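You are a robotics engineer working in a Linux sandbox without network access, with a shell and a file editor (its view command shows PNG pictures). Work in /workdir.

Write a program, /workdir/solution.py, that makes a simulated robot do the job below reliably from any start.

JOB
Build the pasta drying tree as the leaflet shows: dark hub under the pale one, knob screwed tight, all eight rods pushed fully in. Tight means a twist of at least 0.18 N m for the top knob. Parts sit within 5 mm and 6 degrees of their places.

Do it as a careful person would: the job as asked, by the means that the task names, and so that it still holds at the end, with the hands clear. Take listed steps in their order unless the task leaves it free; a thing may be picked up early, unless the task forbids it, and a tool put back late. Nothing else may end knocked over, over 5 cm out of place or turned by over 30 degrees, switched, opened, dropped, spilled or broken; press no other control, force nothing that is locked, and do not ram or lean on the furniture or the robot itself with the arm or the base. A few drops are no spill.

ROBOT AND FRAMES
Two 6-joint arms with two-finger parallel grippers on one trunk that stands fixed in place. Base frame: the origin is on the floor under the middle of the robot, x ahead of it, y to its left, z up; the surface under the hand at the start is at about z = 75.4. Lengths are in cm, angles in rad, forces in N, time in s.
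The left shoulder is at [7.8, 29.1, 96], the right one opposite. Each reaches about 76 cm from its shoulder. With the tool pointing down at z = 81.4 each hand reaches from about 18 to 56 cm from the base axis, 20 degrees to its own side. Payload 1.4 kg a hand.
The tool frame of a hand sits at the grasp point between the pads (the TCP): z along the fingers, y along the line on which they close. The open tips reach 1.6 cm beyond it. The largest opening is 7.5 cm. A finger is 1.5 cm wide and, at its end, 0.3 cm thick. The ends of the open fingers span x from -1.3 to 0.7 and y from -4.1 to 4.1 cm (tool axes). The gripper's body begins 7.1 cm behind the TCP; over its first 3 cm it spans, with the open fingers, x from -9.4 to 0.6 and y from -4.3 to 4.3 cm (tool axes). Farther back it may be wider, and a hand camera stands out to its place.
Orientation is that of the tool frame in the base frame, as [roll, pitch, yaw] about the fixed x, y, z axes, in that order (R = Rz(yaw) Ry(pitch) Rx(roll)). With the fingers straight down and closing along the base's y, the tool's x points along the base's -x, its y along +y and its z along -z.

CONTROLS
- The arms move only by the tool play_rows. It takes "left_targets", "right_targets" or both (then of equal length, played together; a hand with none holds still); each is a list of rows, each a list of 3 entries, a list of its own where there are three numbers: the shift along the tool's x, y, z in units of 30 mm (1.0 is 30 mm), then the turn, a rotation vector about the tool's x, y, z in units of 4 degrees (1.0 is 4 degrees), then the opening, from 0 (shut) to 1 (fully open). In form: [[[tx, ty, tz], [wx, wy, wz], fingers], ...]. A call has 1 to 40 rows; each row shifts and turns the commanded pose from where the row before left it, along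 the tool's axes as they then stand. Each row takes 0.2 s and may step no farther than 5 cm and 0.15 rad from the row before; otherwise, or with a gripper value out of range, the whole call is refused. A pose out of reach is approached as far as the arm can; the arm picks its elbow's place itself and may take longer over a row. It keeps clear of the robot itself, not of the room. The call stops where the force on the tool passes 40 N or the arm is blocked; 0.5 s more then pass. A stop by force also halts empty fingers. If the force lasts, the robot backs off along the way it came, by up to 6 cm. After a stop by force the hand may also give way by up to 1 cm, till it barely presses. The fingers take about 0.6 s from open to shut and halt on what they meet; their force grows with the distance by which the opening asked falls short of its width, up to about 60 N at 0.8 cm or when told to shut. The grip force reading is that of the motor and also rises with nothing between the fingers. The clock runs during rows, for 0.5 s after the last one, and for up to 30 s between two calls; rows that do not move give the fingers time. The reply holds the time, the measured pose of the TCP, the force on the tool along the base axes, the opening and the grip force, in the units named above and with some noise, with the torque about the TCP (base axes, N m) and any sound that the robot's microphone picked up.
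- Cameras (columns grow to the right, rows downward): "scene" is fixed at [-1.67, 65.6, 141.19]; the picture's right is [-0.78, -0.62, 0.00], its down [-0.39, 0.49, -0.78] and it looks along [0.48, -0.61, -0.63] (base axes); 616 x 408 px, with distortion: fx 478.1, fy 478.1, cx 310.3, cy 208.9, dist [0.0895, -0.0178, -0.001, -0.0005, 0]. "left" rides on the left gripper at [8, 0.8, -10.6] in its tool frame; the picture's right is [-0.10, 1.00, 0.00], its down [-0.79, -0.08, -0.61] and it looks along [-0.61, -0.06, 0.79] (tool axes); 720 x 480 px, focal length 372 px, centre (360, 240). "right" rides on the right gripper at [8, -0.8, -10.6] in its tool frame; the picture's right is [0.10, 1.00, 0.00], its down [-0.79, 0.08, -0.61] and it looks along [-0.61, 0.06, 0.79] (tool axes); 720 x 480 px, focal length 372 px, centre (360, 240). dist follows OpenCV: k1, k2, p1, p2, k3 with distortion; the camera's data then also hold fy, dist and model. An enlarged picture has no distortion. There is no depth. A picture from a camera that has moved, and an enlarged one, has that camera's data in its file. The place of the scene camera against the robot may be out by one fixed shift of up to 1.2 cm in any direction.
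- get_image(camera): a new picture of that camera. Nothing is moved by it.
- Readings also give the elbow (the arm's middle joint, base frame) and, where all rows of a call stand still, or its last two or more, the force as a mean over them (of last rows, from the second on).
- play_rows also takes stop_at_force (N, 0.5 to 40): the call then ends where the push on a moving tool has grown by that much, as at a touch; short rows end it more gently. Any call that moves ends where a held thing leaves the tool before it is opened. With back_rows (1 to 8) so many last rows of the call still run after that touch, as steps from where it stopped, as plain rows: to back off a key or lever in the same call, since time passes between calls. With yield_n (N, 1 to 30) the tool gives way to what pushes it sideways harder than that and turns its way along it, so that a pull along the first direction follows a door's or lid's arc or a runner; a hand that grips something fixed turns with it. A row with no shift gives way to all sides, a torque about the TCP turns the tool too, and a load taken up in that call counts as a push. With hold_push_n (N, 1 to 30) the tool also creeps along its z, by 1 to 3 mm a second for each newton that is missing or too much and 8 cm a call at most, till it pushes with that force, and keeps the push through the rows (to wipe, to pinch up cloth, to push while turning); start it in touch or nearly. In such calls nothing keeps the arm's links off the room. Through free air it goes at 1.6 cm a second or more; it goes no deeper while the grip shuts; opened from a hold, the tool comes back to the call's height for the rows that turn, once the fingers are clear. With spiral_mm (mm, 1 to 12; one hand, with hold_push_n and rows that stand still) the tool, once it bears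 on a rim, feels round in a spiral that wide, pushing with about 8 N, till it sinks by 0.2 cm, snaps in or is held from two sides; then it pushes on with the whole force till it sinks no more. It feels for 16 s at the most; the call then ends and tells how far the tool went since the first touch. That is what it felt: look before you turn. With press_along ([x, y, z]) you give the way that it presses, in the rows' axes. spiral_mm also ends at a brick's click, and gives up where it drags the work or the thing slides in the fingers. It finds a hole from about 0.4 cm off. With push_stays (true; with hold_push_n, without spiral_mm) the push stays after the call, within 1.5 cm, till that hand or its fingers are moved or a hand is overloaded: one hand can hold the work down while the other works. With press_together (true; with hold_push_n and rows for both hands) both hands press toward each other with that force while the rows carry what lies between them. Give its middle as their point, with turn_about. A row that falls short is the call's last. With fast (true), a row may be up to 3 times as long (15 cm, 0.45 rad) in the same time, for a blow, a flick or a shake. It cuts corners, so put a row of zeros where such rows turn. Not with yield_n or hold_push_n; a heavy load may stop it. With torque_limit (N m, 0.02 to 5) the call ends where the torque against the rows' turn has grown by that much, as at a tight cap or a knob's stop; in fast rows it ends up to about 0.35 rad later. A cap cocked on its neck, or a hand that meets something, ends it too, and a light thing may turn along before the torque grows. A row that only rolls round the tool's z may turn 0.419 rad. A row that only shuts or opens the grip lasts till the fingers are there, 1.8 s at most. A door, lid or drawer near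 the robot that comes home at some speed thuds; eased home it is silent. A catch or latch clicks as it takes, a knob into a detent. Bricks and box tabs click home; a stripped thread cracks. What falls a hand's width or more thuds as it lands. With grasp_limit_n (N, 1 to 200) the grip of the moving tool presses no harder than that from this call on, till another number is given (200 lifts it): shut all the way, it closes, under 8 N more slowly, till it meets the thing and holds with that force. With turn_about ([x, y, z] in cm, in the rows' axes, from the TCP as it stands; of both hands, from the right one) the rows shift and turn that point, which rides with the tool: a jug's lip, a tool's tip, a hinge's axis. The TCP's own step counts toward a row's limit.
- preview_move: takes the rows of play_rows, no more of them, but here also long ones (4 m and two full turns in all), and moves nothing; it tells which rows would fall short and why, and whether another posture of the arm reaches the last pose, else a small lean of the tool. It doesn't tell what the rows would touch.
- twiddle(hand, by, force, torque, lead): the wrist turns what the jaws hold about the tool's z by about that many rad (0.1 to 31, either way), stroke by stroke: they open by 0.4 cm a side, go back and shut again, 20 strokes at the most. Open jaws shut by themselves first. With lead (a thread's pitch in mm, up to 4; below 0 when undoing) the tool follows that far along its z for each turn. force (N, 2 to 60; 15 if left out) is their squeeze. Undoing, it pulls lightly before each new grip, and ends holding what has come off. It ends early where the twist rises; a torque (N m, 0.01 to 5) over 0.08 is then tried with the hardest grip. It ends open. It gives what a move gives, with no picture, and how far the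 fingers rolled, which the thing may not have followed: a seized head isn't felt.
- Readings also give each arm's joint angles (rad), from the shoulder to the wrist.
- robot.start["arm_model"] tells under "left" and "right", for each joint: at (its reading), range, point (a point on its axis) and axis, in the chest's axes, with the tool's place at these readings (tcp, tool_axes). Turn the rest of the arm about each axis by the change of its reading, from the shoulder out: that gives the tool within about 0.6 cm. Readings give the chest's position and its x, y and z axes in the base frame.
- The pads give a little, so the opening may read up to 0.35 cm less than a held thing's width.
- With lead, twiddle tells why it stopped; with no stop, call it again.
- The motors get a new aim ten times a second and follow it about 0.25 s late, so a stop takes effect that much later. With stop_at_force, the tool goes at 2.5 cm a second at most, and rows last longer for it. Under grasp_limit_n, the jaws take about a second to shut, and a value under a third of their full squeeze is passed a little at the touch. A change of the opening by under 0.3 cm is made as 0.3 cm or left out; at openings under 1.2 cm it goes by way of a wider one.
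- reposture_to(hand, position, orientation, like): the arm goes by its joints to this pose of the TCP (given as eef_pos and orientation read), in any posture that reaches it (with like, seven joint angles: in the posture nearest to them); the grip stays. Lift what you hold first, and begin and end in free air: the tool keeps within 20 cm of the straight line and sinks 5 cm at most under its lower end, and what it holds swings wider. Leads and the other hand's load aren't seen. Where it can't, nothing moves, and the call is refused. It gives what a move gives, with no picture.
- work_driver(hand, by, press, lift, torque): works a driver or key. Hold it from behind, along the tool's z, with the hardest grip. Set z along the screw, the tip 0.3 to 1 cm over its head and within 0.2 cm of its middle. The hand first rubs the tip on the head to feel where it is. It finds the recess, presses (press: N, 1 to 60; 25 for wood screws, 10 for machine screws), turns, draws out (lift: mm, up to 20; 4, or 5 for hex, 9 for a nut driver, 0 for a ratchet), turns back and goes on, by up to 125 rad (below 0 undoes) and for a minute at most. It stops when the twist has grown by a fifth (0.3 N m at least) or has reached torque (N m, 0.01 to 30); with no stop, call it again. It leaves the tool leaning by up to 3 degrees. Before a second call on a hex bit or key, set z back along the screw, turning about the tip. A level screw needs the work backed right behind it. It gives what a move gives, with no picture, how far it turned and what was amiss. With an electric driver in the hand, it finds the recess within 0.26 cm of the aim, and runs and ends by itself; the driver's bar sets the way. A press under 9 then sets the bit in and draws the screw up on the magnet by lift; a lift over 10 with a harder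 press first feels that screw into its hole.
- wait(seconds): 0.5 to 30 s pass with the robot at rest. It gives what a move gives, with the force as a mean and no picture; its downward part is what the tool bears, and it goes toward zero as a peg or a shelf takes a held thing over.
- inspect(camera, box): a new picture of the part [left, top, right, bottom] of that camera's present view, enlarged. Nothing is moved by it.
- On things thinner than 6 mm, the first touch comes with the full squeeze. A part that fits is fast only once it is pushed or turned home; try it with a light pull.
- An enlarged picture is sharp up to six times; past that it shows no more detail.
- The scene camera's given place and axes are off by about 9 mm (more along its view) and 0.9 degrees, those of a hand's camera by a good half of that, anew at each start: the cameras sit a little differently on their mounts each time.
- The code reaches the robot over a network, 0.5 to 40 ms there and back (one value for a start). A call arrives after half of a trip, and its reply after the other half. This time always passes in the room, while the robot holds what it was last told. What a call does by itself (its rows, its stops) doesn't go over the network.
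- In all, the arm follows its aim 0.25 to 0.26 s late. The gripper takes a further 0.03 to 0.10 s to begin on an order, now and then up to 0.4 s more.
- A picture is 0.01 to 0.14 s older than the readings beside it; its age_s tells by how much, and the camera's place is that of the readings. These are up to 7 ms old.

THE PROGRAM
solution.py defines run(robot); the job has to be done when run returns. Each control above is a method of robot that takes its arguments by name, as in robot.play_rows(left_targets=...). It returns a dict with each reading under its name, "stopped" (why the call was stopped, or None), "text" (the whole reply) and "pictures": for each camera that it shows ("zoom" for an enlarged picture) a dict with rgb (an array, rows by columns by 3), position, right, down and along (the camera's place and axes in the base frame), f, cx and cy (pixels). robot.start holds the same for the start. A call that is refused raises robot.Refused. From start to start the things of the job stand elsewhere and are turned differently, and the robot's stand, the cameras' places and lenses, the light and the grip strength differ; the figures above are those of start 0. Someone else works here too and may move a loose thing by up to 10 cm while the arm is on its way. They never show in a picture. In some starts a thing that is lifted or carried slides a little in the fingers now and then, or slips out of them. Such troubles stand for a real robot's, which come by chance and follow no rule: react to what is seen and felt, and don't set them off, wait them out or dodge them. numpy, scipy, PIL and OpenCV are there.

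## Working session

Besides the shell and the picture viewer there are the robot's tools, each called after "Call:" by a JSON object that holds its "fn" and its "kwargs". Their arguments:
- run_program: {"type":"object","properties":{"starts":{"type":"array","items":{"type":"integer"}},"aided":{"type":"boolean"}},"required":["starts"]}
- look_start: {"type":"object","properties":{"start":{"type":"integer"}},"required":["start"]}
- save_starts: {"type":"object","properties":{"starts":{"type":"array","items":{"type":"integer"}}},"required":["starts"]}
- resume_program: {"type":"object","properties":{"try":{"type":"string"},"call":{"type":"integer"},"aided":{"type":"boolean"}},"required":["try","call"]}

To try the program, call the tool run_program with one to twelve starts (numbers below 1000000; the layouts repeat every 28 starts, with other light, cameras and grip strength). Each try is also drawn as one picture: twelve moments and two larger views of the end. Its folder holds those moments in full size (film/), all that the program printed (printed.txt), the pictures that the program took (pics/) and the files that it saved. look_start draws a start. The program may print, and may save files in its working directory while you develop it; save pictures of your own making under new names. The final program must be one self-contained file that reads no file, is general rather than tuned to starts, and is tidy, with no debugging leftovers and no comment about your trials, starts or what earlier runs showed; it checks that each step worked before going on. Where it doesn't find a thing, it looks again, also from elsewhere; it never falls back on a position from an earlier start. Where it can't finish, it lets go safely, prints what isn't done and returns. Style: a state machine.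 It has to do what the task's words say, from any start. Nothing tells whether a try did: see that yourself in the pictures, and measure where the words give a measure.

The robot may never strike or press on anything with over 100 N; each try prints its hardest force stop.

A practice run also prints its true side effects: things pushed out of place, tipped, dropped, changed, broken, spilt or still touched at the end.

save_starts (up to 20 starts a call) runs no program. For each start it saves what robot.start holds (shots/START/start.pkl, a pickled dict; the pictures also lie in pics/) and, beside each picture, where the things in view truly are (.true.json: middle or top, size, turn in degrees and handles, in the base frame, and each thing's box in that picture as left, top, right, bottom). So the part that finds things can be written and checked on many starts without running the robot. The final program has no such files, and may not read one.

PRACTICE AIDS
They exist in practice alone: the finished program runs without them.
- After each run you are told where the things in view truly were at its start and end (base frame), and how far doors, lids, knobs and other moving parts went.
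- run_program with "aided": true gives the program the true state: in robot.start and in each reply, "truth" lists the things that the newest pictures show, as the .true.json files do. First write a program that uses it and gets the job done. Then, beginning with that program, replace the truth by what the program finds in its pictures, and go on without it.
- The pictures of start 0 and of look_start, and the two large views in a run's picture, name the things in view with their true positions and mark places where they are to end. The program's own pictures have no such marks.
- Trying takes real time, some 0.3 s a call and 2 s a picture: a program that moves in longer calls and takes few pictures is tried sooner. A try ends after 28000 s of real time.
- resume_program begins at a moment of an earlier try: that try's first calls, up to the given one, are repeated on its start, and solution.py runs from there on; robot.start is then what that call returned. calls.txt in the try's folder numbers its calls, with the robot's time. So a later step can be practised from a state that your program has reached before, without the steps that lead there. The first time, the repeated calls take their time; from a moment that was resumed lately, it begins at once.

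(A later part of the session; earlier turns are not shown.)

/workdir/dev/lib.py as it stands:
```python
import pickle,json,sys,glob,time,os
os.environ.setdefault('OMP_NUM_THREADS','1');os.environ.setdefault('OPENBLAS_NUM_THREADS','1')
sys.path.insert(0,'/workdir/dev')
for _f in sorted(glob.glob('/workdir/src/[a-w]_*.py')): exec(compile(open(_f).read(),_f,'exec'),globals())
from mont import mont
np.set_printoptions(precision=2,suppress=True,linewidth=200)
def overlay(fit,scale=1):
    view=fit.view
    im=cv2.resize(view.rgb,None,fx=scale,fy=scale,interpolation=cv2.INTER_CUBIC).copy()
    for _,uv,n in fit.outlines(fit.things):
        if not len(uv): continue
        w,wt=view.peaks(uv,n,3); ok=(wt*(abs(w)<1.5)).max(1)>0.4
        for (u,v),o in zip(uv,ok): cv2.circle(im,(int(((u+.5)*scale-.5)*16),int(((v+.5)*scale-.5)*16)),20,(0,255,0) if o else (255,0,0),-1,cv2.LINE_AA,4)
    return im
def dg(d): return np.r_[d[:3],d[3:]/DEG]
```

```bash
cd /workdir && cat src/b_shapes.py src/e_plan.py
```

```text
# ---------------------------------------------------------------- the shapes of things

EDGE_STEP = 0.04
BOARD_Z, BOARD_THICK = 76.6, 1.2
COLLAR_TOP, SOCKET_DEPTH = 4.7, 3.5
SHOULDER, SPIGOT_TOP, STUD_TOP = 21.5, 27.1, 28.5
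HUB_HALF, HUB_THICK, HOLE_DEPTH = 2.8, 2.8, 1.8
ROD_HALF, KNOB_HALF = 8.0, 1.6
LEAFLET_LEAN = 24 * DEG
RING = np.array([rz(k * 18 * DEG)[:2, 0] for k in range(20)])
STAND = shift(10.0, -32.0)
NOTCHES = [pose(ry(90 * DEG), (-6.0, s * (21.5 + 4.2 * k), 1.5)) for s in (1, -1) for k in range(4)]
RACK_PLACES = [pose(ry(90 * DEG), (x, s * (21.5 + 2.1 * k), 1.5)) for x in (-6.0, -4.4) for s in (1, -1) for k in range(7)]


def square(half, half_y=None):
    return np.array([[1, 1], [-1, 1], [-1, -1], [1, -1]]) * (half, half_y or half)


def level(outline, z):
    return np.c_[outline, np.full(len(outline), z)]


def box(x0, x1, y0, y1, z0, z1):
    return np.array(list(itertools.product((x0, x1), (y0, y1), (z0, z1))), float)


class Shape:
    """A rigid thing: its sharp edges, its round flanks, the solids that hide them and its bulk.

    A slender thing also has a shaft: its bare ends (height, outward direction) and points round its girth.
    """

    def __init__(self):
        self.points, self.tangents, self.corners = np.zeros((3, 0, 3))
        self.counts = np.zeros(0, int)
        self.tubes, self.solids, self.blocks, self.shaft = [], [], [], None

    def add(self, points, tangents):
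        self.points = np.vstack([self.points, points])
        self.tangents = np.vstack([self.tangents, tangents])
        self.counts = np.r_[self.counts, np.arange(len(points)) - len(points) // 2]

    def line(self, a, b):
        length = norm(b - a)
        trim = min(0.12, 0.3 * length)
        s = np.arange(trim, length - trim, EDGE_STEP)[:, None]
        self.add(a + s * unit(b - a), np.tile(unit(b - a), (len(s), 1)))

    def loop(self, corners):
        for a, b in zip(corners, np.roll(corners, -1, 0)):
            self.line(a, b)

    def circle(self, T, radius):
        a = np.arange(0, 2 * math.pi, EDGE_STEP / radius)
        ring = np.c_[np.cos(a), np.sin(a), 0 * a]
        self.add(apply(T, radius * ring), cross(UP, ring) @ T[:3, :3].T)

    def solid(self, corners):
        self.corners = np.vstack([self.corners, corners])
        middle = corners.mean(0)
        planes = np.unique(ConvexHull(corners).equations.round(6), axis=0)
        self.solids.append((middle, norm(corners - middle).max(), planes))

    def block(self, middle, half_x, half_y, half_z, radius=0.0):
        self.blocks.append((shift(*middle), (half_x - radius, half_y - radius, half_z, radius)))

    def prism(self, outline, z0, z1, ends=(True, True), radius=0.0):
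        low, high = level(outline, z0), level(outline, z1)
        for a, b in zip(low, high):
            self.line(a, b)
        for ring in itertools.compress((low, high), ends):
            self.loop(ring)
        self.solid(np.vstack([low, high]))
        self.block((*outline.mean(0), (z0 + z1) / 2), *np.ptp(outline, axis=0) / 2, (z1 - z0) / 2, radius)

    def tube(self, z0, z1, r0, r1, ends=(True, True)):
        self.tubes.append((z0, z1, r0, r1))
        self.solid(np.vstack([level(r0 * RING, z0), level(r1 * RING, z1)]))
        self.block((0, 0, (z0 + z1) / 2), r0, r0, (z1 - z0) / 2, r0)
        for z, r in itertools.compress(((z0, r0), (z1, r1)), ends):
            self.circle(shift(z=z), r)

    def balls(self):
        """Balls (x, y, z, radius) that fill the bulk."""
        balls = []
        for T, (x, y, z, radius) in self.blocks:
            halves = np.array([x + radius, y + radius, z])
            r = halves.min()
            rows = [np.linspace(r - h, h - r, 1 + math.ceil(1.5 * (h - r) / r)) for h in halves]
            balls.append(level(apply(T, list(itertools.product(*rows))), r))
        return np.vstack(balls)

    def edges(self, eye, angle):
        """Edge samples about `angle` apart as seen from `eye`: points and tangents."""
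        rays = self.points - eye
        seen = norm(cross(self.tangents, rays)) / np.square(rays).sum(1)
        every = 2 ** np.round(np.log2(np.clip(angle / (EDGE_STEP * seen + 1e-9), 1, 512))).astype(int)
        keep = self.counts % every == 0
        out = [(self.points[keep], self.tangents[keep])]
        reach, bearing = math.hypot(eye[0], eye[1]), math.atan2(eye[1], eye[0])
        for z0, z1, r0, r1 in self.tubes:
            c = (r0 + (r1 - r0) * (eye[2] - z0) / (z1 - z0)) / max(reach, 1e-6)
            for sign in (-1, 1) if abs(c) < 0.95 else ():
                a = bearing + sign * math.acos(c)
                low, high = [np.array([r * math.cos(a), r * math.sin(a), z]) for z, r in ((z0, r0), (z1, r1))]
                n = round(math.acos(min(1.0, unit(low - eye) @ unit(high - eye))) / angle)
                p = low + (np.arange(n)[:, None] + 0.5) / max(n, 1) * (high - low)
                out.append((p, np.tile(unit(high - low), (n, 1))))
        return [np.vstack(column) for column in zip(*out)]

    def hides(self, eye, points, margin):
        hidden = np.zeros(len(points), bool)
        rays = points - eye
        lengths = np.square(rays).sum(1)
        for middle, radius, planes in self.solids:
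            t = np.clip(rays @ (middle - eye) / lengths, 0, 1)
            near = np.flatnonzero(norm(eye - middle + t[:, None] * rays) < radius + 0.3)
            if len(near):
                slope = rays[near] @ planes[:, :3].T
                t = (margin - planes[:, :3] @ eye - planes[:, 3]) / np.where(np.abs(slope) < 1e-9, 1e-9, slope)
                enter, leave = np.where(slope < 0, t, 0.0).max(1), np.where(slope >= 0, t, 1.0).min(1)
                hidden[near] |= np.maximum(enter, 0.0) < np.minimum(leave, 1.0)
        return hidden


def board_shape():
    shape = Shape()
    shape.prism(square(15.85, 37.92), -BOARD_THICK, 0, (False, True))
    shape.prism(square(2.5) + STAND[:2, 3], 0, 2.97)
    for x, y in itertools.product((-11.5, -0.5), (-27.8, 27.8)):
        shape.prism(square(0.4, 7.8) + (x, y), 0, 1.0, (False, True))
    return shape


def surroundings_shape():
    """The table, the chairs at its sides and the leaflet that leans behind the board, in the board's frame."""
    shape = Shape()
    shape.block((79.5, 0, -BOARD_THICK - 20), 100, 46, 20)
    for y in (-86, 86):
        shape.block((79.5, y, 0), 100, 20, 25)
    shape.blocks.append((shift(26.6, 0, 12.0) @ pose(ry(LEAFLET_LEAN)), (0.3, 21.2, 14.6, 0.0)))
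    return shape


def pedestal_shape():
    """What the robot keeps its hands from: its own stand and the feet of its arms."""
    shape = Shape()
    shape.block((-10, 0, 56), 27.3, 44.6, 30.7)
    for y in (-30, 30):
        shape.block((6, y, 90), 7, 7, 11.6, 7)
    return shape


def base_shape():
    shape = Shape()
    shape.tube(0, 2.6, 8.8, 8.8)
    shape.tube(2.6, COLLAR_TOP, 2.4, 2.4)
    shape.loop(level(square(1.125), COLLAR_TOP))
    return shape


def post_shape():
    shape = Shape()
    shape.prism(square(0.9), 0, SHOULDER)
    shape.prism(square(0.6), SHOULDER, SPIGOT_TOP - 0.1, (False, True))
    shape.tube(SPIGOT_TOP, STUD_TOP - 0.05, 0.25, 0.25, (False, True))
    shape.shaft = [(0.0, -1)], 0.9 * RING / np.abs(RING).max(1, keepdims=True)
    return shape


def hub_shape(twist):
    shape = Shape()
    a, b, h = HUB_HALF, HUB_HALF - 0.8, HUB_THICK / 2
    shape.prism(np.array([[a, b], [b, a], [-b, a], [-a, b], [-a, -b], [-b, -a], [b, -a], [a, -b]]), -h, h, radius=1.0)
    for z in (-h, h):
        shape.loop(level(square(0.76), z) @ rz(twist).T)
    for k in range(4):
        shape.circle(pose(rz(k * 90 * DEG)) @ pose(ry(90 * DEG), (a, 0, 0)), 0.615)
    return shape


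def knob_shape():
    shape = Shape()
    shape.tube(-KNOB_HALF, 0.0, 1.6, 1.6, (True, False))
    shape.tube(0.0, 0.65, 1.53, 1.53, (False, False))
    shape.tube(0.65, 1.44, 1.53, 1.18, (False, True))
    shape.circle(shift(z=-KNOB_HALF), 0.42)
    return shape


def rod_shape():
    shape = Shape()
    shape.tube(0.13 - ROD_HALF, ROD_HALF - 0.13, 0.5, 0.5, (False, False))
    shape.shaft = [(s * (ROD_HALF - 0.05), s) for s in (-1, 1)], 0.5 * RING
    return shape


def upright(period, step):
    return [rz(a * DEG) for a in range(0, period, step)]


def lying(period, step):
    return [R @ ry(90 * DEG) for R in upright(period, step)]


def pinch(tilt, height, short):
    """The tool's pose in a part's frame, with the TCP that much short of the part's axis."""
    return pose(aim(0, tilt), (0, 0, height)) @ shift(z=-short)


class Kind:
    """A sort of part: how it looks and lies, its symmetries, and the (cost, tool pose) pairs by which it is held."""

    def __init__(self, shape, colour, rests, step, reversible, width, newtons, grips):
        self.shape, self.colour, self.rests = shape, colour, rests
        self.width, self.weight, self.grips = width, newtons, grips
        self.spins = np.array([pose(R @ flip) for flip in [np.eye(3), DOWN][:1 + reversible] for R in upright(360, step)])
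        self.turns = np.array([1, 1, step == 90])
        self.middle, self.tip = (shape.corners.min(0) + shape.corners.max(0)) / 2, shape.corners[:, 2].min() * UP


BASE = Kind(base_shape(), None, upright(90, 15), 90, False, 4.8, 17.0, [])
POST = Kind(post_shape(), (0.0, 0.56, 0.02), lying(360, 4), 90, False, 1.8, 0.55,
            [(abs(tilt - 78) / 40 + abs(z - 14) / 10, pinch(tilt, z, 0.0)) for tilt in range(-116, 117, 8) if abs(tilt) > 55
             for z in (10, 12, 14, 16, 18)])
DARK_HUB, PALE_HUB = [Kind(hub_shape(twist * DEG), colour, upright(90, 10) + lying(180, 15), 90, True, 2 * HUB_HALF, 0.45,
                           [(0.0, pinch(tilt, 0, 0.8)) for tilt in range(-90, 91, 3)])
                      for twist, colour in ((0, (-0.55, 0.41, -0.07)), (45, POST.colour))]
KNOB = Kind(knob_shape(), DARK_HUB.colour, [np.eye(3), DOWN] + lying(360, 30), 15, False, 2 * KNOB_HALF, 0.15,
            [(0.0, pinch(tilt, 0, 0.6)) for tilt in range(-180, 180, 6)]
            + [(1.0, pinch(tilt, -0.6, 1.1)) for tilt in range(126, 148, 3)])
ROD = Kind(rod_shape(), POST.colour, lying(180, 5), 15, True, 1.0, 0.09,
           [(abs(z) / 10, pinch(tilt, z, 0.4)) for tilt in range(42, 139, 6) for z in (-3.5, -2.5, -1.2, 0, 1.2, 2.5, 3.5, 6.5)
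            if z > (tilt - 135) / 3]
           + [(1.0 + abs(z) / 10, pinch(tilt, z, 1.3)) for tilt in range(54, 127, 12) for z in (-2.5, 0, 2.5, 5)])

FINGER_CUTS = np.array([[-5.5, -9.4, 0.3, 2.6], [-4.9, -6.6, 0.3, 2.4], [-1.04, -3.1, 0.1, 0.75], [1.6, -0.8, 0.0, 0.28]])
FINGER_FRONT = 0.65


@functools.lru_cache(None)
def hand_shape(gap):
    """What the hand hides from its camera. FINGER_CUTS holds z, back edge, inner and outer face."""
    shape = Shape()
    rings = [box(back, FINGER_FRONT, inner + gap / 2, outer + gap / 2, z, z) for z, back, inner, outer in FINGER_CUTS]
    for s, i in itertools.product((1, -1), range(3)):
        shape.solid(np.vstack(rings[i:i + 2]) * (1, s, 1))
    shape.solid(box(-9.4, FINGER_FRONT, -2.6 - gap / 2, 2.6 + gap / 2, -7.2, -5.5))
    shape.solid(box(-9.4, FINGER_FRONT, -4.4, 4.4, -10.1, -7.1))
    return shape


def open_fingers_shape():
    shape = Shape()
    outline = np.array([[0.65, 0, 1.6], [0.65, 0.276, 1.6], [0.65, 0.743, -1.04], [0.65, 2.35, -4.9]])
    back = np.array([[-0.93, 0, 1.3], [-4.49, 0.227, -2.6]])
    for s, edge in itertools.product((1, -1), (outline, back)):
        edge = (edge + (0, OPENING / 2, 0)) * (1, s, 1)
        for a, b in zip(edge, edge[1:]):
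            shape.line(a, b)
    return shape


@functools.lru_cache(None)
def hand_balls(gap):
    """Balls (x, y, z, radius) that fill the gripper, its camera and the wrist, in the tool's frame."""
    balls = []
    for z in (1.35, 0.5, -0.4, -1.4, -2.6, -4.2):
        back, thick = [np.interp(z, FINGER_CUTS[:, 0], FINGER_CUTS[:, k]) for k in (1, 3)]
        r = max(0.2, thick / 2)
        balls += [(x, s * (gap / 2 + r), z, r) for x in np.linspace(back + r, FINGER_FRONT - r, 4) for s in (1, -1)]
    balls += [(x, y, -7.8, 2.2) for x in (-7.4, -4.4, -1.4) for y in (-2.8, 0, 2.8)]
    balls += [(x, y, -6.2, 0.8) for x in (-8.7, 0.0) for y in np.linspace(-1, 1, 5) * max(3.6, 1.8 + gap / 2)]
    balls += [(-4.4, 0, z, 3.0) for z in (-11.5, -14.0, -16.6, -19.0)]
    balls += [(x, 0, -11.8, 0.9) for x in (0.0, 1.7, 3.4, 5.1, 6.8)] + [(8.6, 0.4, -11.4, 1.7), (8.6, -0.4, -11.4, 1.7)]
    return np.array(balls)


def arm_balls(side, q):
    """Balls that fill the links from the shoulder to the wrist."""
    _, points, axes = chain(side, q)
    t = np.linspace(0, 1, 6)[:, None]
    upper, fore = points[1] + t * (points[2] - points[1]), points[2] + t * (points[3] - points[2])
    motor = points[4] - 6.3 * SIDE[side] * axes[4]
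    return level(np.vstack([upper, fore, (points[3] + motor) / 2, motor]), 4.2)


# ---------------------------------------------------------------- keeping clear

LEVERS = np.array([45.0, 45.0, 35.0, 24.0, 19.0, 12.0])


def placed(T, balls):
    return np.c_[apply(T, balls[:, :3]), balls[:, 3]]


def space_between(a, b):
    squares = np.square(a[:, :3]).sum(1)[:, None] + np.square(b[:, :3]).sum(1) - 2 * a[:, :3] @ b[:, :3].T
    return (np.sqrt(np.abs(squares)) - a[:, 3:] - b[:, 3]).min(initial=np.inf)


def read_balls(side, q):
    """An arm's bulk by its readings alone, which is what the robot keeps its other arm from."""
    return np.vstack([placed(fk(side, q), hand_balls(3.0)), arm_balls(side, q)])


class Room:
    """The bulk of some (shape, pose) pairs and of some balls."""

    def __init__(self, shapes, balls=()):
        blocks = [(inv(T @ place)[:3], size) for shape, T in shapes for place, size in shape.blocks]
        self.into, self.sizes = np.reshape([b[0] for b in blocks], (-1, 3, 4)), np.reshape([b[1] for b in blocks], (-1, 4))
        self.balls = np.reshape(balls, (-1, 4))

    def clearance(self, balls):
        P = np.abs(self.into[:, :, :3] @ balls[:, :3].T + self.into[:, :, 3:]) - self.sizes[:, :3, None]
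        flat = np.hypot(np.maximum(P[:, 0], 0), np.maximum(P[:, 1], 0)) + np.minimum(P[:, :2].max(1), 0)
        flat -= self.sizes[:, 3:]
        apart = np.hypot(np.maximum(flat, 0), np.maximum(P[:, 2], 0)) + np.minimum(np.maximum(flat, P[:, 2]), 0)
        return min((apart - balls[:, 3]).min(initial=np.inf), space_between(balls, self.balls))


PEDESTAL = Room([(pedestal_shape(), np.eye(4))])


def own_room(side, q):
    """How far the hand is from the robot's own body."""
    return PEDESTAL.clearance(placed(fk(side, q), hand_balls(OPENING)[30:]))


def travel(a, b):
    return norm((a - b) * LEVERS)


def route(start, goal, rest, clearance, margin, rng):
    """Postures from start to goal between which the clearance keeps the margin, or None."""
    ends = [(q, clearance(q) - 0.15) for q in (start, goal)]

    def spare(q):
        if leeway(q) < min(0.03, leeway(start), leeway(goal)) - 0.001:
            return -1.0
        return clearance(q) - min([margin] + [c + 0.12 * travel(q, end) for end, c in ends])

    def passable(a, b):
        t, length = 0.0, travel(a, b)
        while t < length:
            room = spare(a + (b - a) * t / length)
            if room < 0:
                return False
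            t += max(0.8, 0.6 * room)
        return True

    nodes, checked = [start, goal], {}
    for attempt in range(10):
        points = np.array(nodes)
        costs = travel(points[:, None], points) + 3.0
        while True:
            for (i, j), fine in checked.items():
                costs[i, j] = costs[j, i] = costs[i, j] if fine else np.inf
            distances, before = dijkstra(costs, indices=1, return_predecessors=True)
            if np.isinf(distances[0]):
                break
            path = [0]
            while path[-1] != 1:
                path.append(before[path[-1]])
            for i, j in zip(path, path[1:]):
                if (i, j) not in checked:
                    checked[i, j] = passable(nodes[i], nodes[j])
                if not checked[i, j]:
                    break
            else:
                return [nodes[i] for i in path]
        for _ in range(24):
            q = rng.dirichlet((0.5, 0.5, 0.3)) @ (start, goal, rest) + rng.normal(size=6) * (4 + 1.5 * attempt) / LEVERS
            if spare(q) > 0.3:
                nodes.append(q)
    return None
```

```bash
cd /workdir && cat dev/p.sh dev/off.py dev/xj.py; dev/p.sh 025_start72 40 100 170 | head -120
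```

```text
#!/bin/bash
# p.sh RUN from-call to-call [width]
f=$(ls -d /workdir/runs/$1* | head -1)/printed.txt
awk -v a=${2:-0} -v b=${3:-99999} '/^  #[0-9]+/{n=substr($1,2)+0} n>=a&&n<=b' $f | grep -v '^\.\.\.\.' | sed 's/ board:[0-9/]*//; s/ play n/ n/; s/\[ */[/g; s/ *\]/]/g; s/  */ /g' | if [ -z "$RODS" ]; then sed 's/ rod [0-9]:[0-9/]*//g'; else cat; fi | cut -c1-${4:-200}
"""Offline access to the state and picture at each view of a run: g,view=load(run,call)."""
from lib import *
exec(open('/workdir/dev/harness.py').read().split('def run(robot)')[0].replace('Scout.examine=examine','').replace('Rig.call=call',''))
class Still:
    class Refused(Exception): pass
@functools.lru_cache(None)
def opened(run):
    d=glob.glob(f'/workdir/runs/{run}*')[0];views={}
    with open(d+'/views.pkl','rb') as f:
        while True:
            try: v=pickle.load(f);views[v[0]]=v
            except EOFError: break
    r=Still();r.start=pickle.load(open(d+'/start.pkl','rb'));cls=[c for c in globals().values() if isinstance(c,type) and issubclass(c,Rig)]
    g=max(cls,key=lambda c:len(c.__mro__))(r)
    files=[f for f in sorted(glob.glob(d+'/pics/*.png'),key=lambda f:int(os.path.basename(f).split('_')[0])) if not os.path.basename(f).startswith('000_')]
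    return g,views,files
def load(run,call):
    g,views,files=opened(run);_,side,pic,blob,truth=views[call];unstate(g,zlib.decompress(blob));i=sorted(views).index(call)
    for f in files[i:]+files[:i]:
        rgb=np.ascontiguousarray(cv2.imread(f)[...,::-1])
        if zlib.crc32(rgb.tobytes())==pic['rgb']: break
    else: raise KeyError('no picture')
    g.truth=truth
    return g,g.view(getattr(g,side) if side else None,dict(pic,rgb=rgb))
def show(ims,cols=2,w=720,labels=None): mont(ims,'/tmp/a.jpg',cols=cols,w=w,labels=labels or [str(i) for i in range(len(ims))])
def snap(run,tag):
    g,_,_=opened(run);unstate(g,open(glob.glob(f'/workdir/runs/{run}*')[0]+f'/snap_{tag}.pkl','rb').read());return g
def truth_line(g,part=None):
    T=g.robot.__dict__.get('all')
    if not T: return ''
    keep=[t for t in T if 'board' not in t['name'] and 'leaflet' not in t['name'] and ('rod' not in t['name'] and (part is None or any(p.name in t['name'] for p in (part,part.host or part,g.base))) or 'rod' in t['name'] and t['centre'][2]>80 and (part is None or part.known and norm(np.array(t['centre'])-part.T[:3,3])<6))]
    return ' T:'+' '.join(f"{t['name'].split()[-1 if 'hub' not in t['name'] else 0][:4]}{t['centre']}y{t['yaw']:.0f}t{t['tilt']}".replace(' ','') for t in keep)
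def wrap(cls,name,after):
    f=getattr(cls,name)
    def g(self,*a,**k):
        r=f(self,*a,**k);print('>',name,after(self,r,*a));return r
    setattr(cls,name,g)
wrap(Job,'approach',lambda g,r,arm,p,h:f"{r} doubt {norm(p.doubt()):.3f} err{dg(offset(p.home,p.T))}{truth_line(g,p)}")
wrap(Job,'feed',lambda g,r,arm,p,*a:f"err{dg(offset(p.home,p.T))}{truth_line(g,p)}")
wrap(Job,'squeeze',lambda g,r,arm,p,s:f"left {r:.2f}{truth_line(g,p)}")
wrap(Job,'seen_in_seat',lambda g,r,p:f"{p.name} {r} "+(f"h {p.height:.2f}+-{p.doubt_of_height():.2f}" if r else '')+truth_line(g,p))
wrap(Job,'stroke',lambda g,r,arm,grips:f"{r} n{len(grips)} turns {g.turns:.2f}{truth_line(g,g.knob)}")
wrap(Job,'take',lambda g,r,arm,p,grip:f"{p.name} {arm.side} z{arm.T[:3,2]}")
wrap(Job,'spot',lambda g,r,v,p,*a:f"{p.name} {r} "+(f"{apply(p.T,p.kind.middle)} z{p.T[:3,2]}" if r else ''))
def logged(state):
    f=getattr(Job,state.name.lower())
    def g(self):
        if state.name not in('CHOOSE','VERIFY'):
            if not os.path.exists('start.pkl'): pickle.dump(start_of(self),open('start.pkl','wb'))
            open(f'snap_{CALLS[0]}.pkl','wb').write(globals()['state'](self));open(f'snap_{CALLS[0]}.txt','w').write(state.name)
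            print(f"== {state.name} {self.part and self.part.name} call {CALLS[0]} t{self.reply['clock']:.0f} wall {time.time()-T0:.0f}"+(truth_line(self) if state.name in('RECOVER','FINISH','SURVEY') else ''))
        try: return f(self)
        except Trouble as e: print('!! TROUBLE',state.name,e);raise
        except Exception: print('!! ERROR');traceback.print_exc(file=sys.stdout);raise
    setattr(Job,state.name.lower(),g)
for s_ in State:
    if s_ is not State.DONE: logged(s_)
def experiment(robot):
    if robot.start['clock']<1: return Job(robot).run()
    run,call,*stop=open('/workdir/dev/resume.txt').read().split();g=restore(Job,robot,run,call)
    if stop:
        c=Job.choose
        Job.choose=lambda s:State.DONE if sum(p.fitted for p in s.parts)>=int(stop[0]) else c(s)
    g.steps=0;g.run(State[open(f'/workdir/runs/{run}/snap_{call}.txt').read()])
 #40 t93.7 R n5 p[53.52 8.06 91.1] F[-1.7 -0.9 0.1] M[-0.05 0.11 0.] g1.73 58 
 #41 t95.2 R n5 p[53.49 8.12 91.05] F[-1.5 -1.5 0.8] M[-0.05 0.04 0.04] g1.73 58 
 #42 t96.8 R n5 p[53.43 8.17 91.] F[-0.9 -1. 3.3] M[-0.07 0.22 0.01] g1.73 58 
 #43 t98.4 R n5 p[53.4 8.17 90.91] F[-0.4 0.8 4.9] M[-0.08 0.27 0.04] g1.73 58 
 #44 t99.1 R n1 p[53.39 8.24 91.17] F[2.3 2.9 -2.7] M[-0.01 -0.07 0.07] g1.73 58 
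> feed err[-0.07 -0.08 0.2 -0.79 -0.11 -0.51] T:post[53.0,8.2,92.0]y-91t1 base[53.0,8.0,78.9]y-90t0
 #45 t99.9 R n1 p[53.42 8.21 91.1] F[0. -0.4 0.1] M[0. 0.04 0.05] g1.73 58 
 #46 t100.8 R n1 p[53.44 8.22 91.15] F[-0.8 -1.3 -0.2] M[0.01 0.02 0.02] g3.73 0 
 #47 t102.4 R n5 p[49.23 8.34 92.24] F[2.6 2.8 -1.7] M[-0.01 0.02 0.04] g3.73 0 
 #48 t110.3 R n35 p[27.88 -31.08 100.65] F[3.8 1.4 3.7] M[-0.01 -0.03 -0.03] g3.73 0 
 #49 t113.3 L n10 p[25.82 14.73 107.81] F[-0.5 0.3 -4.2] M[-0.1 -0.07 0.01] g7.5 0 
 #50 look left f644 hand[0.09 0.24 -0.28 0.13 -0.04 -0.09] base:94/102 post:95/134 dark hub:62/67 pale hub:8/45 knob:8/24 | base[0.44 -0.2 -0.05 0.16 0.12 -1.11] post[0.4
> seen_in_seat post True h -0.00+-0.09 T:post[53.0,8.0,92.0]y-90t0 base[53.0,8.0,78.9]y-90t0
the post is in its place
== LOCATE dark hub call 50 t113 wall 262
== GRASP dark hub call 50 t113 wall 262
 #51 t117.5 L n1 p[25.48 14.98 108.19] F[0.5 0.1 0.2] M[-0.04 0. -0.07] g7.5 0 
 #52 t121.5 L n17 p[59.01 31.12 81.39] F[-4.5 -0.7 2.] M[0. 0.04 0.05] g7.5 0 
 #53 look left f372 hand[-0.04 -0.35 0.07 0.33 -0.04 -0.19] dark hub:104/112 | dark hub[0.39 0.27 0.03 0.07 -0.4 -0.01]
 #54 t125.7 L n17 p[61.72 31.08 78.02] F[-0.6 0. -0.5] M[0.02 -0.02 0.] g7.5 0 
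 #55 t127.2 L n1 p[61.68 31.05 78.03] F[-1.5 0.4 0.2] M[0.02 -0.06 -0.02] g5.55 58 {'grasp_limit_n': 200} 
> take dark hub left z[0.66 -0. -0.75]
 #56 t128.3 L n3 p[61.61 31.06 80.04] F[-0.5 0.9 -1.2] M[-0.02 -0.03 0.02] g5.55 58 
== PRESENT dark hub call 56 t128 wall 284
 #57 look left f372 hand[0.06 -0.05 0.04 0.11 0.08 -0.01] dark hub:150/164 | dark hub[0.03 0.12 0.08 0.14 -0.01 -0.12]
== REGRIP dark hub call 57 t128 wall 285
 #58 t135.0 L n27 p[40.84 -3.38 80.17] F[-0.4 1.6 0.6] M[0.01 0.05 -0.01] g5.55 57 
 #59 look left f372 hand[0.09 -0.02 0.15 -0.15 -0.11 0.26] base:75/81 dark hub:156/164 pale hub:10/22 | dark hub[-0. 0. 0. 0.04 -0.03 0.05]
 #60 t139.1 L n16 p[40.48 -3.43 78.18] F[-1.7 2.1 -0.1] M[-0.03 -0.05 0.1] g5.55 58 
 #61 t140.0 L n2 p[40.58 -3.71 78.23] F[0.5 -3.1 -0.4] M[0.08 -0.01 0.09] g5.55 58 
 #62 t140.8 L n1 p[40.57 -3.71 78.23] F[1.2 -0.8 -1.3] M[0.02 0.01 0.03] g5.55 58 
 #63 t141.8 L n1 p[40.54 -3.68 78.2] F[0.5 -0.9 0.4] M[-0.03 0. -0.01] g7.5 0 
 #64 t143.5 L n5 p[37.4 -4.24 81.45] F[0.3 1. 0.7] M[-0.05 0.1 -0.03] g7.5 0 
== LOCATE dark hub call 64 t144 wall 315
== GRASP dark hub call 64 t144 wall 315
 #65 t144.4 L n1 p[37.4 -4.21 81.49] F[2.2 -1.2 -1.5] M[-0.02 0. -0.01] g7.5 0 
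 #66 t147.8 L n12 p[36.4 -4.36 80.35] F[1. -2. 0.9] M[0.12 -0.02 -0.02] g7.5 0 
 #67 look left f372 hand[0.26 0.01 0.04 0.02 -0.61 0.27] base:47/52 dark hub:69/74 pale hub:9/40 knob:9/13 | dark hub[-0.07 -0.19 0.25 -0.2 0.79 -0.57]
 #68 t154.4 L n17 p[40.04 -3.95 78.05] F[-0.9 3.1 0.1] M[-0.01 0.01 -0.03] g7.5 0 
 #69 t155.9 L n1 p[40.04 -3.92 78.07] F[-0.4 2. 0.6] M[-0.04 -0.06 0.] g5.55 58 {'grasp_limit_n': 200} 
> take dark hub left z[0.85 0.14 -0.5]
 #70 t157.0 L n3 p[40.01 -3.91 79.99] F[1.3 -0.6 -2.9] M[-0.05 -0.02 0.03] g5.55 58 
== PRESENT dark hub call 70 t157 wall 336
 #71 look left f372 hand[0.01 0.01 0.05 -0.05 -0.02 0.04] base:75/80 post:7/7 dark hub:161/169 pale hub:10/23 knob:10/12 | dark hub[-0.13 -0.1 -0. 0.02 1.51 -0.14]
 #72 t164.4 L n18 p[52.57 8.26 111.09] F[2.7 -3.4 2.5] M[0.1 0.04 0.02] g5.55 58 
 #73 look left f372 hand[0.08 -0.04 0.06 0.02 0.11 -0.01] post:25/27 dark hub:156/169 | dark hub[-0. 0. -0. -0. 0.03 0.05] post[0.05 0.05 0.11 -0.05 -0.53 -0.44]
 #74 t168.7 R n17 p[51.91 -2.16 110.3] F[-5.3 -1.1 -2.7] M[-0.01 0. -0.02] g3.73 0 
 #75 look right f635 hand[-0.06 0.05 -0.2 0.07 0.2 0.59] post:58/60 dark hub:89/90 | post[0.36 0.27 -0.12 0.02 0.21 1.01] dark hub[-0.1 0.25 0.1 0.42 -2. 0.3]
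 #76 t172.9 L n16 p[53. 8.25 108.3] F[7.6 -5.4 5.] M[0.06 0.11 0.05] g5.55 58 
 #77 look left f372 hand[-0.02 0.02 0. -0.06 -0.05 0.] post:51/53 dark hub:126/137 | dark hub[0.03 -0. -0.01 -0.08 0.18 -0.03] post[-0.05 -0.05 -0.02 -0.07 0.09 -0.29]
 #78 look right f823 hand[-0.04 0.01 0. 0.08 0.02 0.13] post:96/101 dark hub:96/96 | dark hub[0.04 0.01 -0.1 0.07 0.21 0.23] post[0.03 -0.01 -0.02 -0.04 -0.02 0.53]
> approach True doubt 0.039 err[0.04 0.09 7.54 0.19 0.31 0.1] T:post[53.0,8.0,92.0]y-90t0 dark[53.0,8.2,108.2]y-91t0 base[53.0,8.0,78.9]y-90t0
== INSERT dark hub call 78 t173 wall 375
 #79 t174.9 L n5 p[52.86 8.19 107.36] F[-5.6 4.4 -2.7] M[0.03 0.08 -0.02] g5.55 57 
 #80 t176.4 L n5 p[52.93 8.06 106.35] F[-2.9 1.3 -2.2] M[-0.03 -0.03 0.] g5.55 58 
 #81 t178.0 L n5 p[52.98 8.1 105.48] F[-0.8 0.7 -2.] M[-0.03 -0.03 0.02] g5.55 58 
 #82 t179.6 L n5 p[52.89 8.13 104.57] F[-1. 0.8 -1.7] M[-0.02 -0.02 -0.03] g5.55 58 
 #83 t181.1 L n5 p[52.86 8.22 103.61] F[-3.1 1.3 -3.1] M[0.04 -0.02 0.] g5.55 58 
 #84 t182.7 L n5 p[52.93 8.08 102.84] F[2.4 -0.9 0.4] M[0. 0.05 -0.04] g5.55 58 
 #85 t184.2 L n5 p[52.85 8.13 102.] F[1.1 0. 0.2] M[0.01 0.02 -0.03] g5.55 58 
 #86 t185.8 L n5 p[52.85 8.12 101.11] F[-0.7 -0.8 -0.7] M[-0.03 0.02 -0.04] g5.55 58 
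 #87 t187.3 L n5 p[52.94 8.1 100.71] F[-1.8 1.5 -1.1] M[-0.07 -0.01 -0.01] g5.55 58 
 #88 t189.1 L n5 p[52.87 8.01 100.71] F[-2.3 2. -2.2] M[-0.18 -0.1 -0.07] g5.55 57 
 #89 t190.6 L n5 p[52.83 8.11 100.66] F[1.3 -0.6 2.8] M[0. 0.05 0.01] g5.55 58 
 #90 t192.2 L n5 p[52.85 8.14 100.61] F[-1.6 1.2 1.7] M[0. -0.03 -0.04] g5.55 58 
 #91 t193.8 L n5 p[52.84 8.16 100.61] F[4.9 -2.4 6.2] M[0.1 0.09 0.02] g5.55 58 
 #92 t194.5 L n1 p[52.89 8.1 100.72] F[-0.5 1.3 -3.1] M[0. -0.06 -0.04] g5.55 58 
> feed err[-0. -0.03 -0.01 -0.04 -0.29 -0.1] T:post[53.0,8.0,92.0]y-91t0 dark[53.1,8.0,100.7]y-91t1 base[53.0,8.0,78.9]y-90t0
 #93 t195.3 L n1 p[52.88 8.1 100.67] F[-3.4 2.3 -1.8] M[-0.06 -0.04 -0.02] g5.55 58 
 #94 t196.2 L n1 p[52.86 8.1 100.67] F[0.2 0.6 0.3] M[0. 0.01 -0.02] g7.5 0 
 #95 t197.8 L n5 p[48.87 8.13 102.94] F[0.2 1.1 -2.6] M[-0.07 -0.09 -0.1] g7.5 0 
 #96 t201.7 R n17 p[27.7 -31.1 100.88] F[-1.1 -0.6 -2.6] M[0.03 -0.13 0.09] g3.73 0 
 #97 t204.4 L n10 p[46.42 8.93 103.61] F[-2. 1.4 -0.4] M[0. 0.04 -0.04] g7.5 0 
 #98 look left f712 hand[-0.08 -0.08 -0.04 0.15 -0.11 -0.07] post:90/95 dark hub:172/183 | post[0.01 0.15 -0.11 0.15 0.37 0.51] dark hub[0.16 0.09 -0.05 0.15 0.36 0.43]
> seen_in_seat dark hub True h 0.07+-0.05 T:post[53.0,8.0,92.0]y-91t0 dark[53.0,8.0,100.7]y-91t0 base[53.0,8.0,78.9]y-90t0
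the dark hub is in its place
== LOCATE pale hub call 98 t204 wall 449
== GRASP pale hub call 98 t204 wall 449
!! TROUBLE GRASP no grip gets the pale hub to its place
GRASP: no grip gets the pale hub to its place
== RECOVER pale hub call 98 t204 wall 449 T:post[53.0,8.0,92.0]y-91t0 dark[53.0,8.0,100.7]y-91t0 pale[62.0,40.5,78.0]y-90t0 knob[66.4,-12.5,78.2]y41t0 base[53.0,8.0,78.9]
 #99 t206.6 L wait n0 p[46.42 8.9 103.72] F[1. -1.8 0.7] M[0.02 0.01 0.02] g7.5 0 {'seconds': 1.0} 
 #99 t206.6 R wait n0 p[27.66 -31.13 100.87] F[0.8 -0.5 0.] M[0.01 -0.01 0.07] g3.73 0 {'seconds': 1.0} 
 #100 t207.3 L repo n0 p[46.41 8.86 103.73] F[0.4 0.3 -0.3] M[0. -0.02 0.] g7.5 0 
```

```bash
cd /workdir && cat src/g_look.py
```

```text
# ---------------------------------------------------------------- finding things

BOARD_TONE, TONE_DOUBT = np.array([4.8, -0.17, 0.04]), np.array([0.3, 0.11, 0.035])
SEEN, MISSED = 0.55, 0.4
WHOLE_TABLE = (-20, 30, -45, 45)
LOOKOUTS = [(x, y, 0.0) for x in (-6, 16) for y in (-38, -22, -7, 7, 22, 38)]


class Scout(Rig):
    """Keeps the belief true by looking."""

    def rough_boards(self, views):
        """Likely poses of the board, best first: where the pictures are blue, with wood all round."""
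        points, blue, out = level(grid(0, 128, -64, 64, 1.0), BOARD_Z), np.zeros(128 * 128, np.float32), []
        for view in views:
            warmth = view.tones(points)[:, 1]
            blue += view.sees(points, []) * (1.0 * (warmth < -0.06) - (warmth > 0.15))
        for yaw in np.arange(-90, 90, 3) * DEG:
            beyond = (np.abs(grid(-46, 47, -46, 47, 1.0) @ rz(yaw)[:2, :2]) - (16, 38)).max(1).reshape(93, 93)
            pattern = np.select([beyond < -6, beyond < 0, beyond < 4], [0.3, 1.0, -1.5]).astype(np.float32)
            score = cv2.filter2D(blue.reshape(128, 128), -1, pattern, borderType=cv2.BORDER_CONSTANT)
            tops = np.flatnonzero(score >= cv2.dilate(score, np.ones((9, 9))))
            out += [(score.flat[i], pose(rz(yaw), points[i])) for i in tops if score.flat[i] > 0.5 * score.max() > 0]
        return [T for _, T in sorted(out, key=lambda pair: -pair[0])]

    def fit_board(self, views, guess):
        """Fits the board, with the rods on their racks and the post in its stand. Returns how many views agree."""
        self.board.put(None, guess, (2.5, 2.5, 0.4), (0.05, 0.05, 3))
        self.post.put(self.board, STAND, 0.05, 0.5)
        for rod, notch in zip(self.rods, NOTCHES):
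            rod.put(self.board, notch, (0.02, 0.04, 0.3), 0.15 * rod.kind.turns)
        fitted = []
        for view in views + views:
            if view not in fitted:
                fit = Fit(self.belief, view, self.things)
                fit.search(fit.things, count=5, rounds=3 * bool(fitted))
                if sum(fit.found.values()) > 120 and fit.overall > 0.75:
                    fit.commit()
                    fitted.append(view)
                else:
                    fit.undo()
        return len(fitted)

    def find_board(self, views):
        x, cov = self.belief.x, self.belief.cov
        for guess in self.rough_boards(views)[:6]:
            self.belief.x, self.belief.cov = x.copy(), cov.copy()
            if self.fit_board(views, guess) == len(views):
                return True
        self.belief.x, self.belief.cov = x, cov
        for thing in self.things:
            thing.anchor = None
        return False

    def examine(self, view, *targets):
        """Fits a picture; what it plainly does not show as believed is left out. Returns the targets seen."""
        fit = Fit(self.belief, view, self.things)
        groups = [[t] for t in targets if t in fit.things]
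        support = fit.search(*groups or [fit.things])
        if fit.sought and not fit.clean:
            x, cov, wider = self.belief.x, self.belief.cov.copy(), fit.anew()
            view.frame.loosen(0.5, 0.6)
            if wider.search(fit.things, *groups, rounds=1) > support + 3 + 0.04 * sum(fit.sought.values()):
                fit = wider
            else:
                self.belief.x, self.belief.cov = x, cov
        shares = {t: fit.share(t) for t in fit.things if fit.sought.get(t, 0) >= 10}
        doubted = [t for t, share in shares.items() if share < MISSED]
        if doubted:
            fit.things, fit.others = [t for t in fit.things if t not in doubted], doubted
            fit.refine((2, 1.2, 1))
        if fit.gain is None or fit.cost > 150:
            fit.undo()
            return []
        fit.commit()
        seen = [t for t in targets if shares.get(t, 0) > SEEN]
        for thing in seen:
            self.place_lengthwise(view, thing)
        return seen

    def place_lengthwise(self, view, thing):
        """Learns from the end of a shaft how far it has slid along its axis, which its flanks do not show."""
        found = thing.shape.shaft and view.shaft_end(thing, self.things)
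        if found:
            end, slip, doubt = found
            slide = view.drift(thing, end + slip * UP)[0][:2]
            along = slide[:, thing.slot][:, 2]
            slope, sigma = along @ slide / (along @ along), 0.04 + doubt + 0.7 / norm(along)
            if slip ** 2 > 6 * (self.belief.variance(slope) + sigma ** 2):
                thing.loosen((0, 0, 2 * abs(slip)), 0)
            self.belief.learn(slope, slip, sigma)

    def likeness(self, view, part, points):
        """How much the picture has the part's colour at these points; the board serves as the measure."""
        if part.kind.colour is None:
            return np.ones(len(points))
        samples = apply(self.board.T, level(grid(-14, 15, -36, 37, 2.0), 0.05))
        samples = samples[view.sees(samples, self.things)]
        measure = np.median(view.tones(samples), axis=0) if len(samples) > 20 else BOARD_TONE
        return np.exp(-0.5 * np.square((view.tones(points) - measure - part.kind.colour) / TONE_DOUBT).sum(1))

    def ground(self, xy):
        """The height of what lies under these places, in the board's frame."""
        z = np.where((np.abs(xy) < (16, 38)).all(1), 0.0, -BOARD_THICK)
        return np.where(norm(xy - self.base.local[:2, 3]) < 8.8, 2.6, z) if self.base.known else z

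    def set_down(self, part, local):
        """Believes the part to be about there: flat on the ground, unless it may lean on something."""
        part.put(self.board, local, 0.02, 0.1)
        raised = placed(part.T, part.shape.balls) + (0, 0, 1.0, 0.4)
        flat = np.ptp(self.ground(apply(local, part.shape.corners)[:, :2])) == 0 and self.clutter(part).clearance(raised) > 0.3
        if flat or part is self.base:
            part.loosen((0.5, 0.5, 0.03), (0.3, 0.3, 10), part.place)
        else:
            part.loosen(0.5, 12, part.place)

    def candidates(self, view, part, area):
        """Poses on the board or the table at which the part would look much like the picture, best first."""
        xy, board, into, out = grid(*area, 0.35), self.board.T, inv(view.T), []
        ground = self.ground(xy)
        for height, rests in itertools.groupby(part.kind.rests, lambda R: np.ptp(part.shape.corners @ R[2]).round(1) / 2):
            rests, places = list(rests), level(xy, ground + height)
            like = self.likeness(view, part, apply(board, places + (0, 0, 0.5 * height)))
            keep = np.flatnonzero(like > 0.2)
            keep = keep[view.sees(apply(board, places[keep] + (0, 0, height)), self.things)]
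            tiles = np.floor((xy[keep] - area[::2]) / 3) @ (1000, 1)
            for tile in np.unique(tiles):
                cells = keep[tiles == tile]
                uv = view.pixels(apply(into @ board, places[cells]))
                centre = norm(uv - uv.mean(0)).argmin()
                poses = [pose(R, places[cells[centre]] - R @ part.kind.middle) for R in rests]
                outlines = view.outline([(part.shape, board @ T) for T in poses], self.things, 5.0)
                for R, (_, at, normals) in zip(rests, outlines):
                    if len(at) > 9:
                        score = view.match(at, normals, uv - uv[centre]) / (len(at) + 10) + 0.15 * like[cells]
                        out.append((score.max(), pose(R, places[cells[score.argmax()]] - R @ part.kind.middle)))
        return [T for _, T in sorted(out, key=lambda pair: -pair[0])]

    def spot(self, view, part, area=WHOLE_TABLE, not_at=(), bar=SEEN):
        """Seeks a part whose place is not known in an area (x, x, y, y) of the board's frame."""
        part.anchor, tried, best = None, [], (bar, None)
        others, room = self.things, self.clutter(part)
        middle = apply(self.board.T, (np.mean(area[:2]), np.mean(area[2:]), 0))
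        coarse = view if area is WHOLE_TABLE else view.shrunk(13 * norm(middle - view.T[:3, 3]))
        for T in self.candidates(coarse, part, area):
            place = apply(T, part.kind.middle)
            near = [R for p, R in tried if norm(place - p) < 2]
            if len(tried) > 19:
                break
            if len(near) > 11 or sum(R[2] @ T[2, :3] > 0.9 for R in near) > 3 or any(norm(place - p) < 2 for p in not_at):
                continue
            self.set_down(part, T)
            if room.clearance(placed(part.T, part.shape.balls)) < -1.0:
                continue
            tried.append((place, T[:3, :3]))
            rough, fit = Fit(self.belief, coarse, [part], others), Fit(self.belief, view, [part], others)
            rough.refine((4, 2.5, 1.5))
            fit.refine((2, 1.2, 1))
            merit = fit.found.get(part, 0) / (fit.sought.get(part, 0) + 5) - 0.005 * fit.cost
            balls = placed(part.T, part.shape.balls)
            if merit > best[0] and room.clearance(balls) > -0.6 and self.likeness(view, part, balls[:, :3]).mean() > 0.15:
                if not part.shape.shaft or view.shaft_end(part, others):
                    best = (merit, part.local)
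            fit.undo()
        part.anchor = None
        if best[1] is not None:
            self.set_down(part, best[1])
            self.examine(view, part)
        return part.known

    def look(self, arm, *targets, around=None):
        """Examines a picture that is enlarged around these points, or else around the targets."""
        if around is None:
            around = [corner for t in targets for corner in apply(t.T, 1.2 * t.shape.corners)]
        return self.examine(self.view(arm, around=around), *targets)

    def vantage(self, arm, points, distance, dip=50, but=(), busy=(), across=np.zeros(3)):
        """A posture from which the arm's camera sees these points well, looking down by about `dip` degrees."""
        middle, clearance, now, options = points.mean(0), arm.clearance(busy), arm.q, []
        ahead = math.atan2(*(middle - arm.foot[:3, 3])[1::-1]) / DEG
        ray = np.array([0.0, -math.sin(17 * DEG), math.cos(17 * DEG)])
        for turn, more, farther, roll in itertools.product(range(-75, 76, 15), range(-50, 31, 10), (0, 4, 9, 16), (0, -35, 35)):
            R = rz((ahead + turn) * DEG) @ ry((dip + more + 90) * DEG) @ rz((90 + roll) * DEG) @ rx(-17 * DEG)
            T = pose(R, middle - R @ ray * (distance + farther)) @ inv(arm.mount)
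            cost = (turn / 60) ** 2 + (more / 20) ** 2 + farther / 6 + abs(roll) / 60 + 4 * (R @ ray @ across) ** 2
            if all(norm(T[:3, 3] - tried) > 7 for tried in but):
                options.append((cost + self.whim(), T))
        best, things = (np.inf, None), self.things
        for cost, T in sorted(options, key=lambda option: option[0]):
            q = arm.posture(T, 0.06) if cost < best[0] else None
            if q is not None and clearance(q) > 2.0:
                arm.q = q
                view = View(self.robot.start["pictures"][arm.side], arm, arm.mount, self.arms)
                toward = points + 0.1 * (view.T[:3, 3] - points)
                best = min(best, (cost + 8 * (1 - view.sees(toward, things).mean()), q), key=lambda pair: pair[0])
                arm.q = now
        if best[1] is None:
            raise Trouble(f"the {arm.side} camera has no place to look from")
        return best[1]

    def watch(self, points, distance, dip, **wishes):
        """Brings the camera that is best placed for it to look at these points; returns its arm."""
        for arm in sorted(self.arms, key=lambda a: (a.held is not None, norm(points.mean(0) - a.foot[:3, 3]))):
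            with contextlib.suppress(Trouble):
                self.make_way(arm, level(points, 8.0))
                arm.go(self.vantage(arm, points, distance, dip, **wishes))
                return arm
        raise Trouble("no camera has a place to look from")

    def make_way(self, arm, balls):
        """Sends the other arm away if it is idle and near these balls."""
        other = self.other(arm)
        if other.opening > 0 and space_between(other.balls(other.q), balls) < 5:
            other.retire(balls)

    def confirm(self, part):
        """Finds a loose part anew from nearby, which also shows how it is turned."""
        x, y, _ = part.place
        middle = apply(part.T, COLLAR_TOP * UP if part is self.base else part.kind.middle)
        points = apply(part.T, part.shape.balls[:, :3]) if part.shape.shaft else middle + box(-2, 2, -2, 2, -1, 1)
        arm = self.watch(points, 30 if part is self.post else 21, 60)
        self.look(arm)
        around = np.vstack([points, middle + box(-4, 4, -4, 4, -2, 2)])
        return self.spot(self.view(arm, around=around), part, (x - 3, x + 3, y - 3, y + 3))

    def seek(self, part):
        """Searches for a loose part, from the places nearest to where it was last."""
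        last, wrong = np.zeros(3) if part.last is None else apply(inv(self.board.T) @ part.last, part.kind.middle), []
        for place in [*self.arms, None, *sorted(LOOKOUTS, key=lambda p: norm(p - last))]:
            try:
                eye = self.watch(apply(self.board.T, place + box(-5, 5, -5, 5, 0, 1)), 30, 65) if type(place) is tuple else place
                view = self.view(eye)
                self.examine(view)
                if self.spot(view, part, not_at=wrong, bar=0.5):
                    guess = part.place
                    if self.confirm(part):
                        return
                    wrong.append(guess)
            except Trouble:
                part.anchor = None
        raise Trouble(f"the {part.name} is nowhere to be seen")
```

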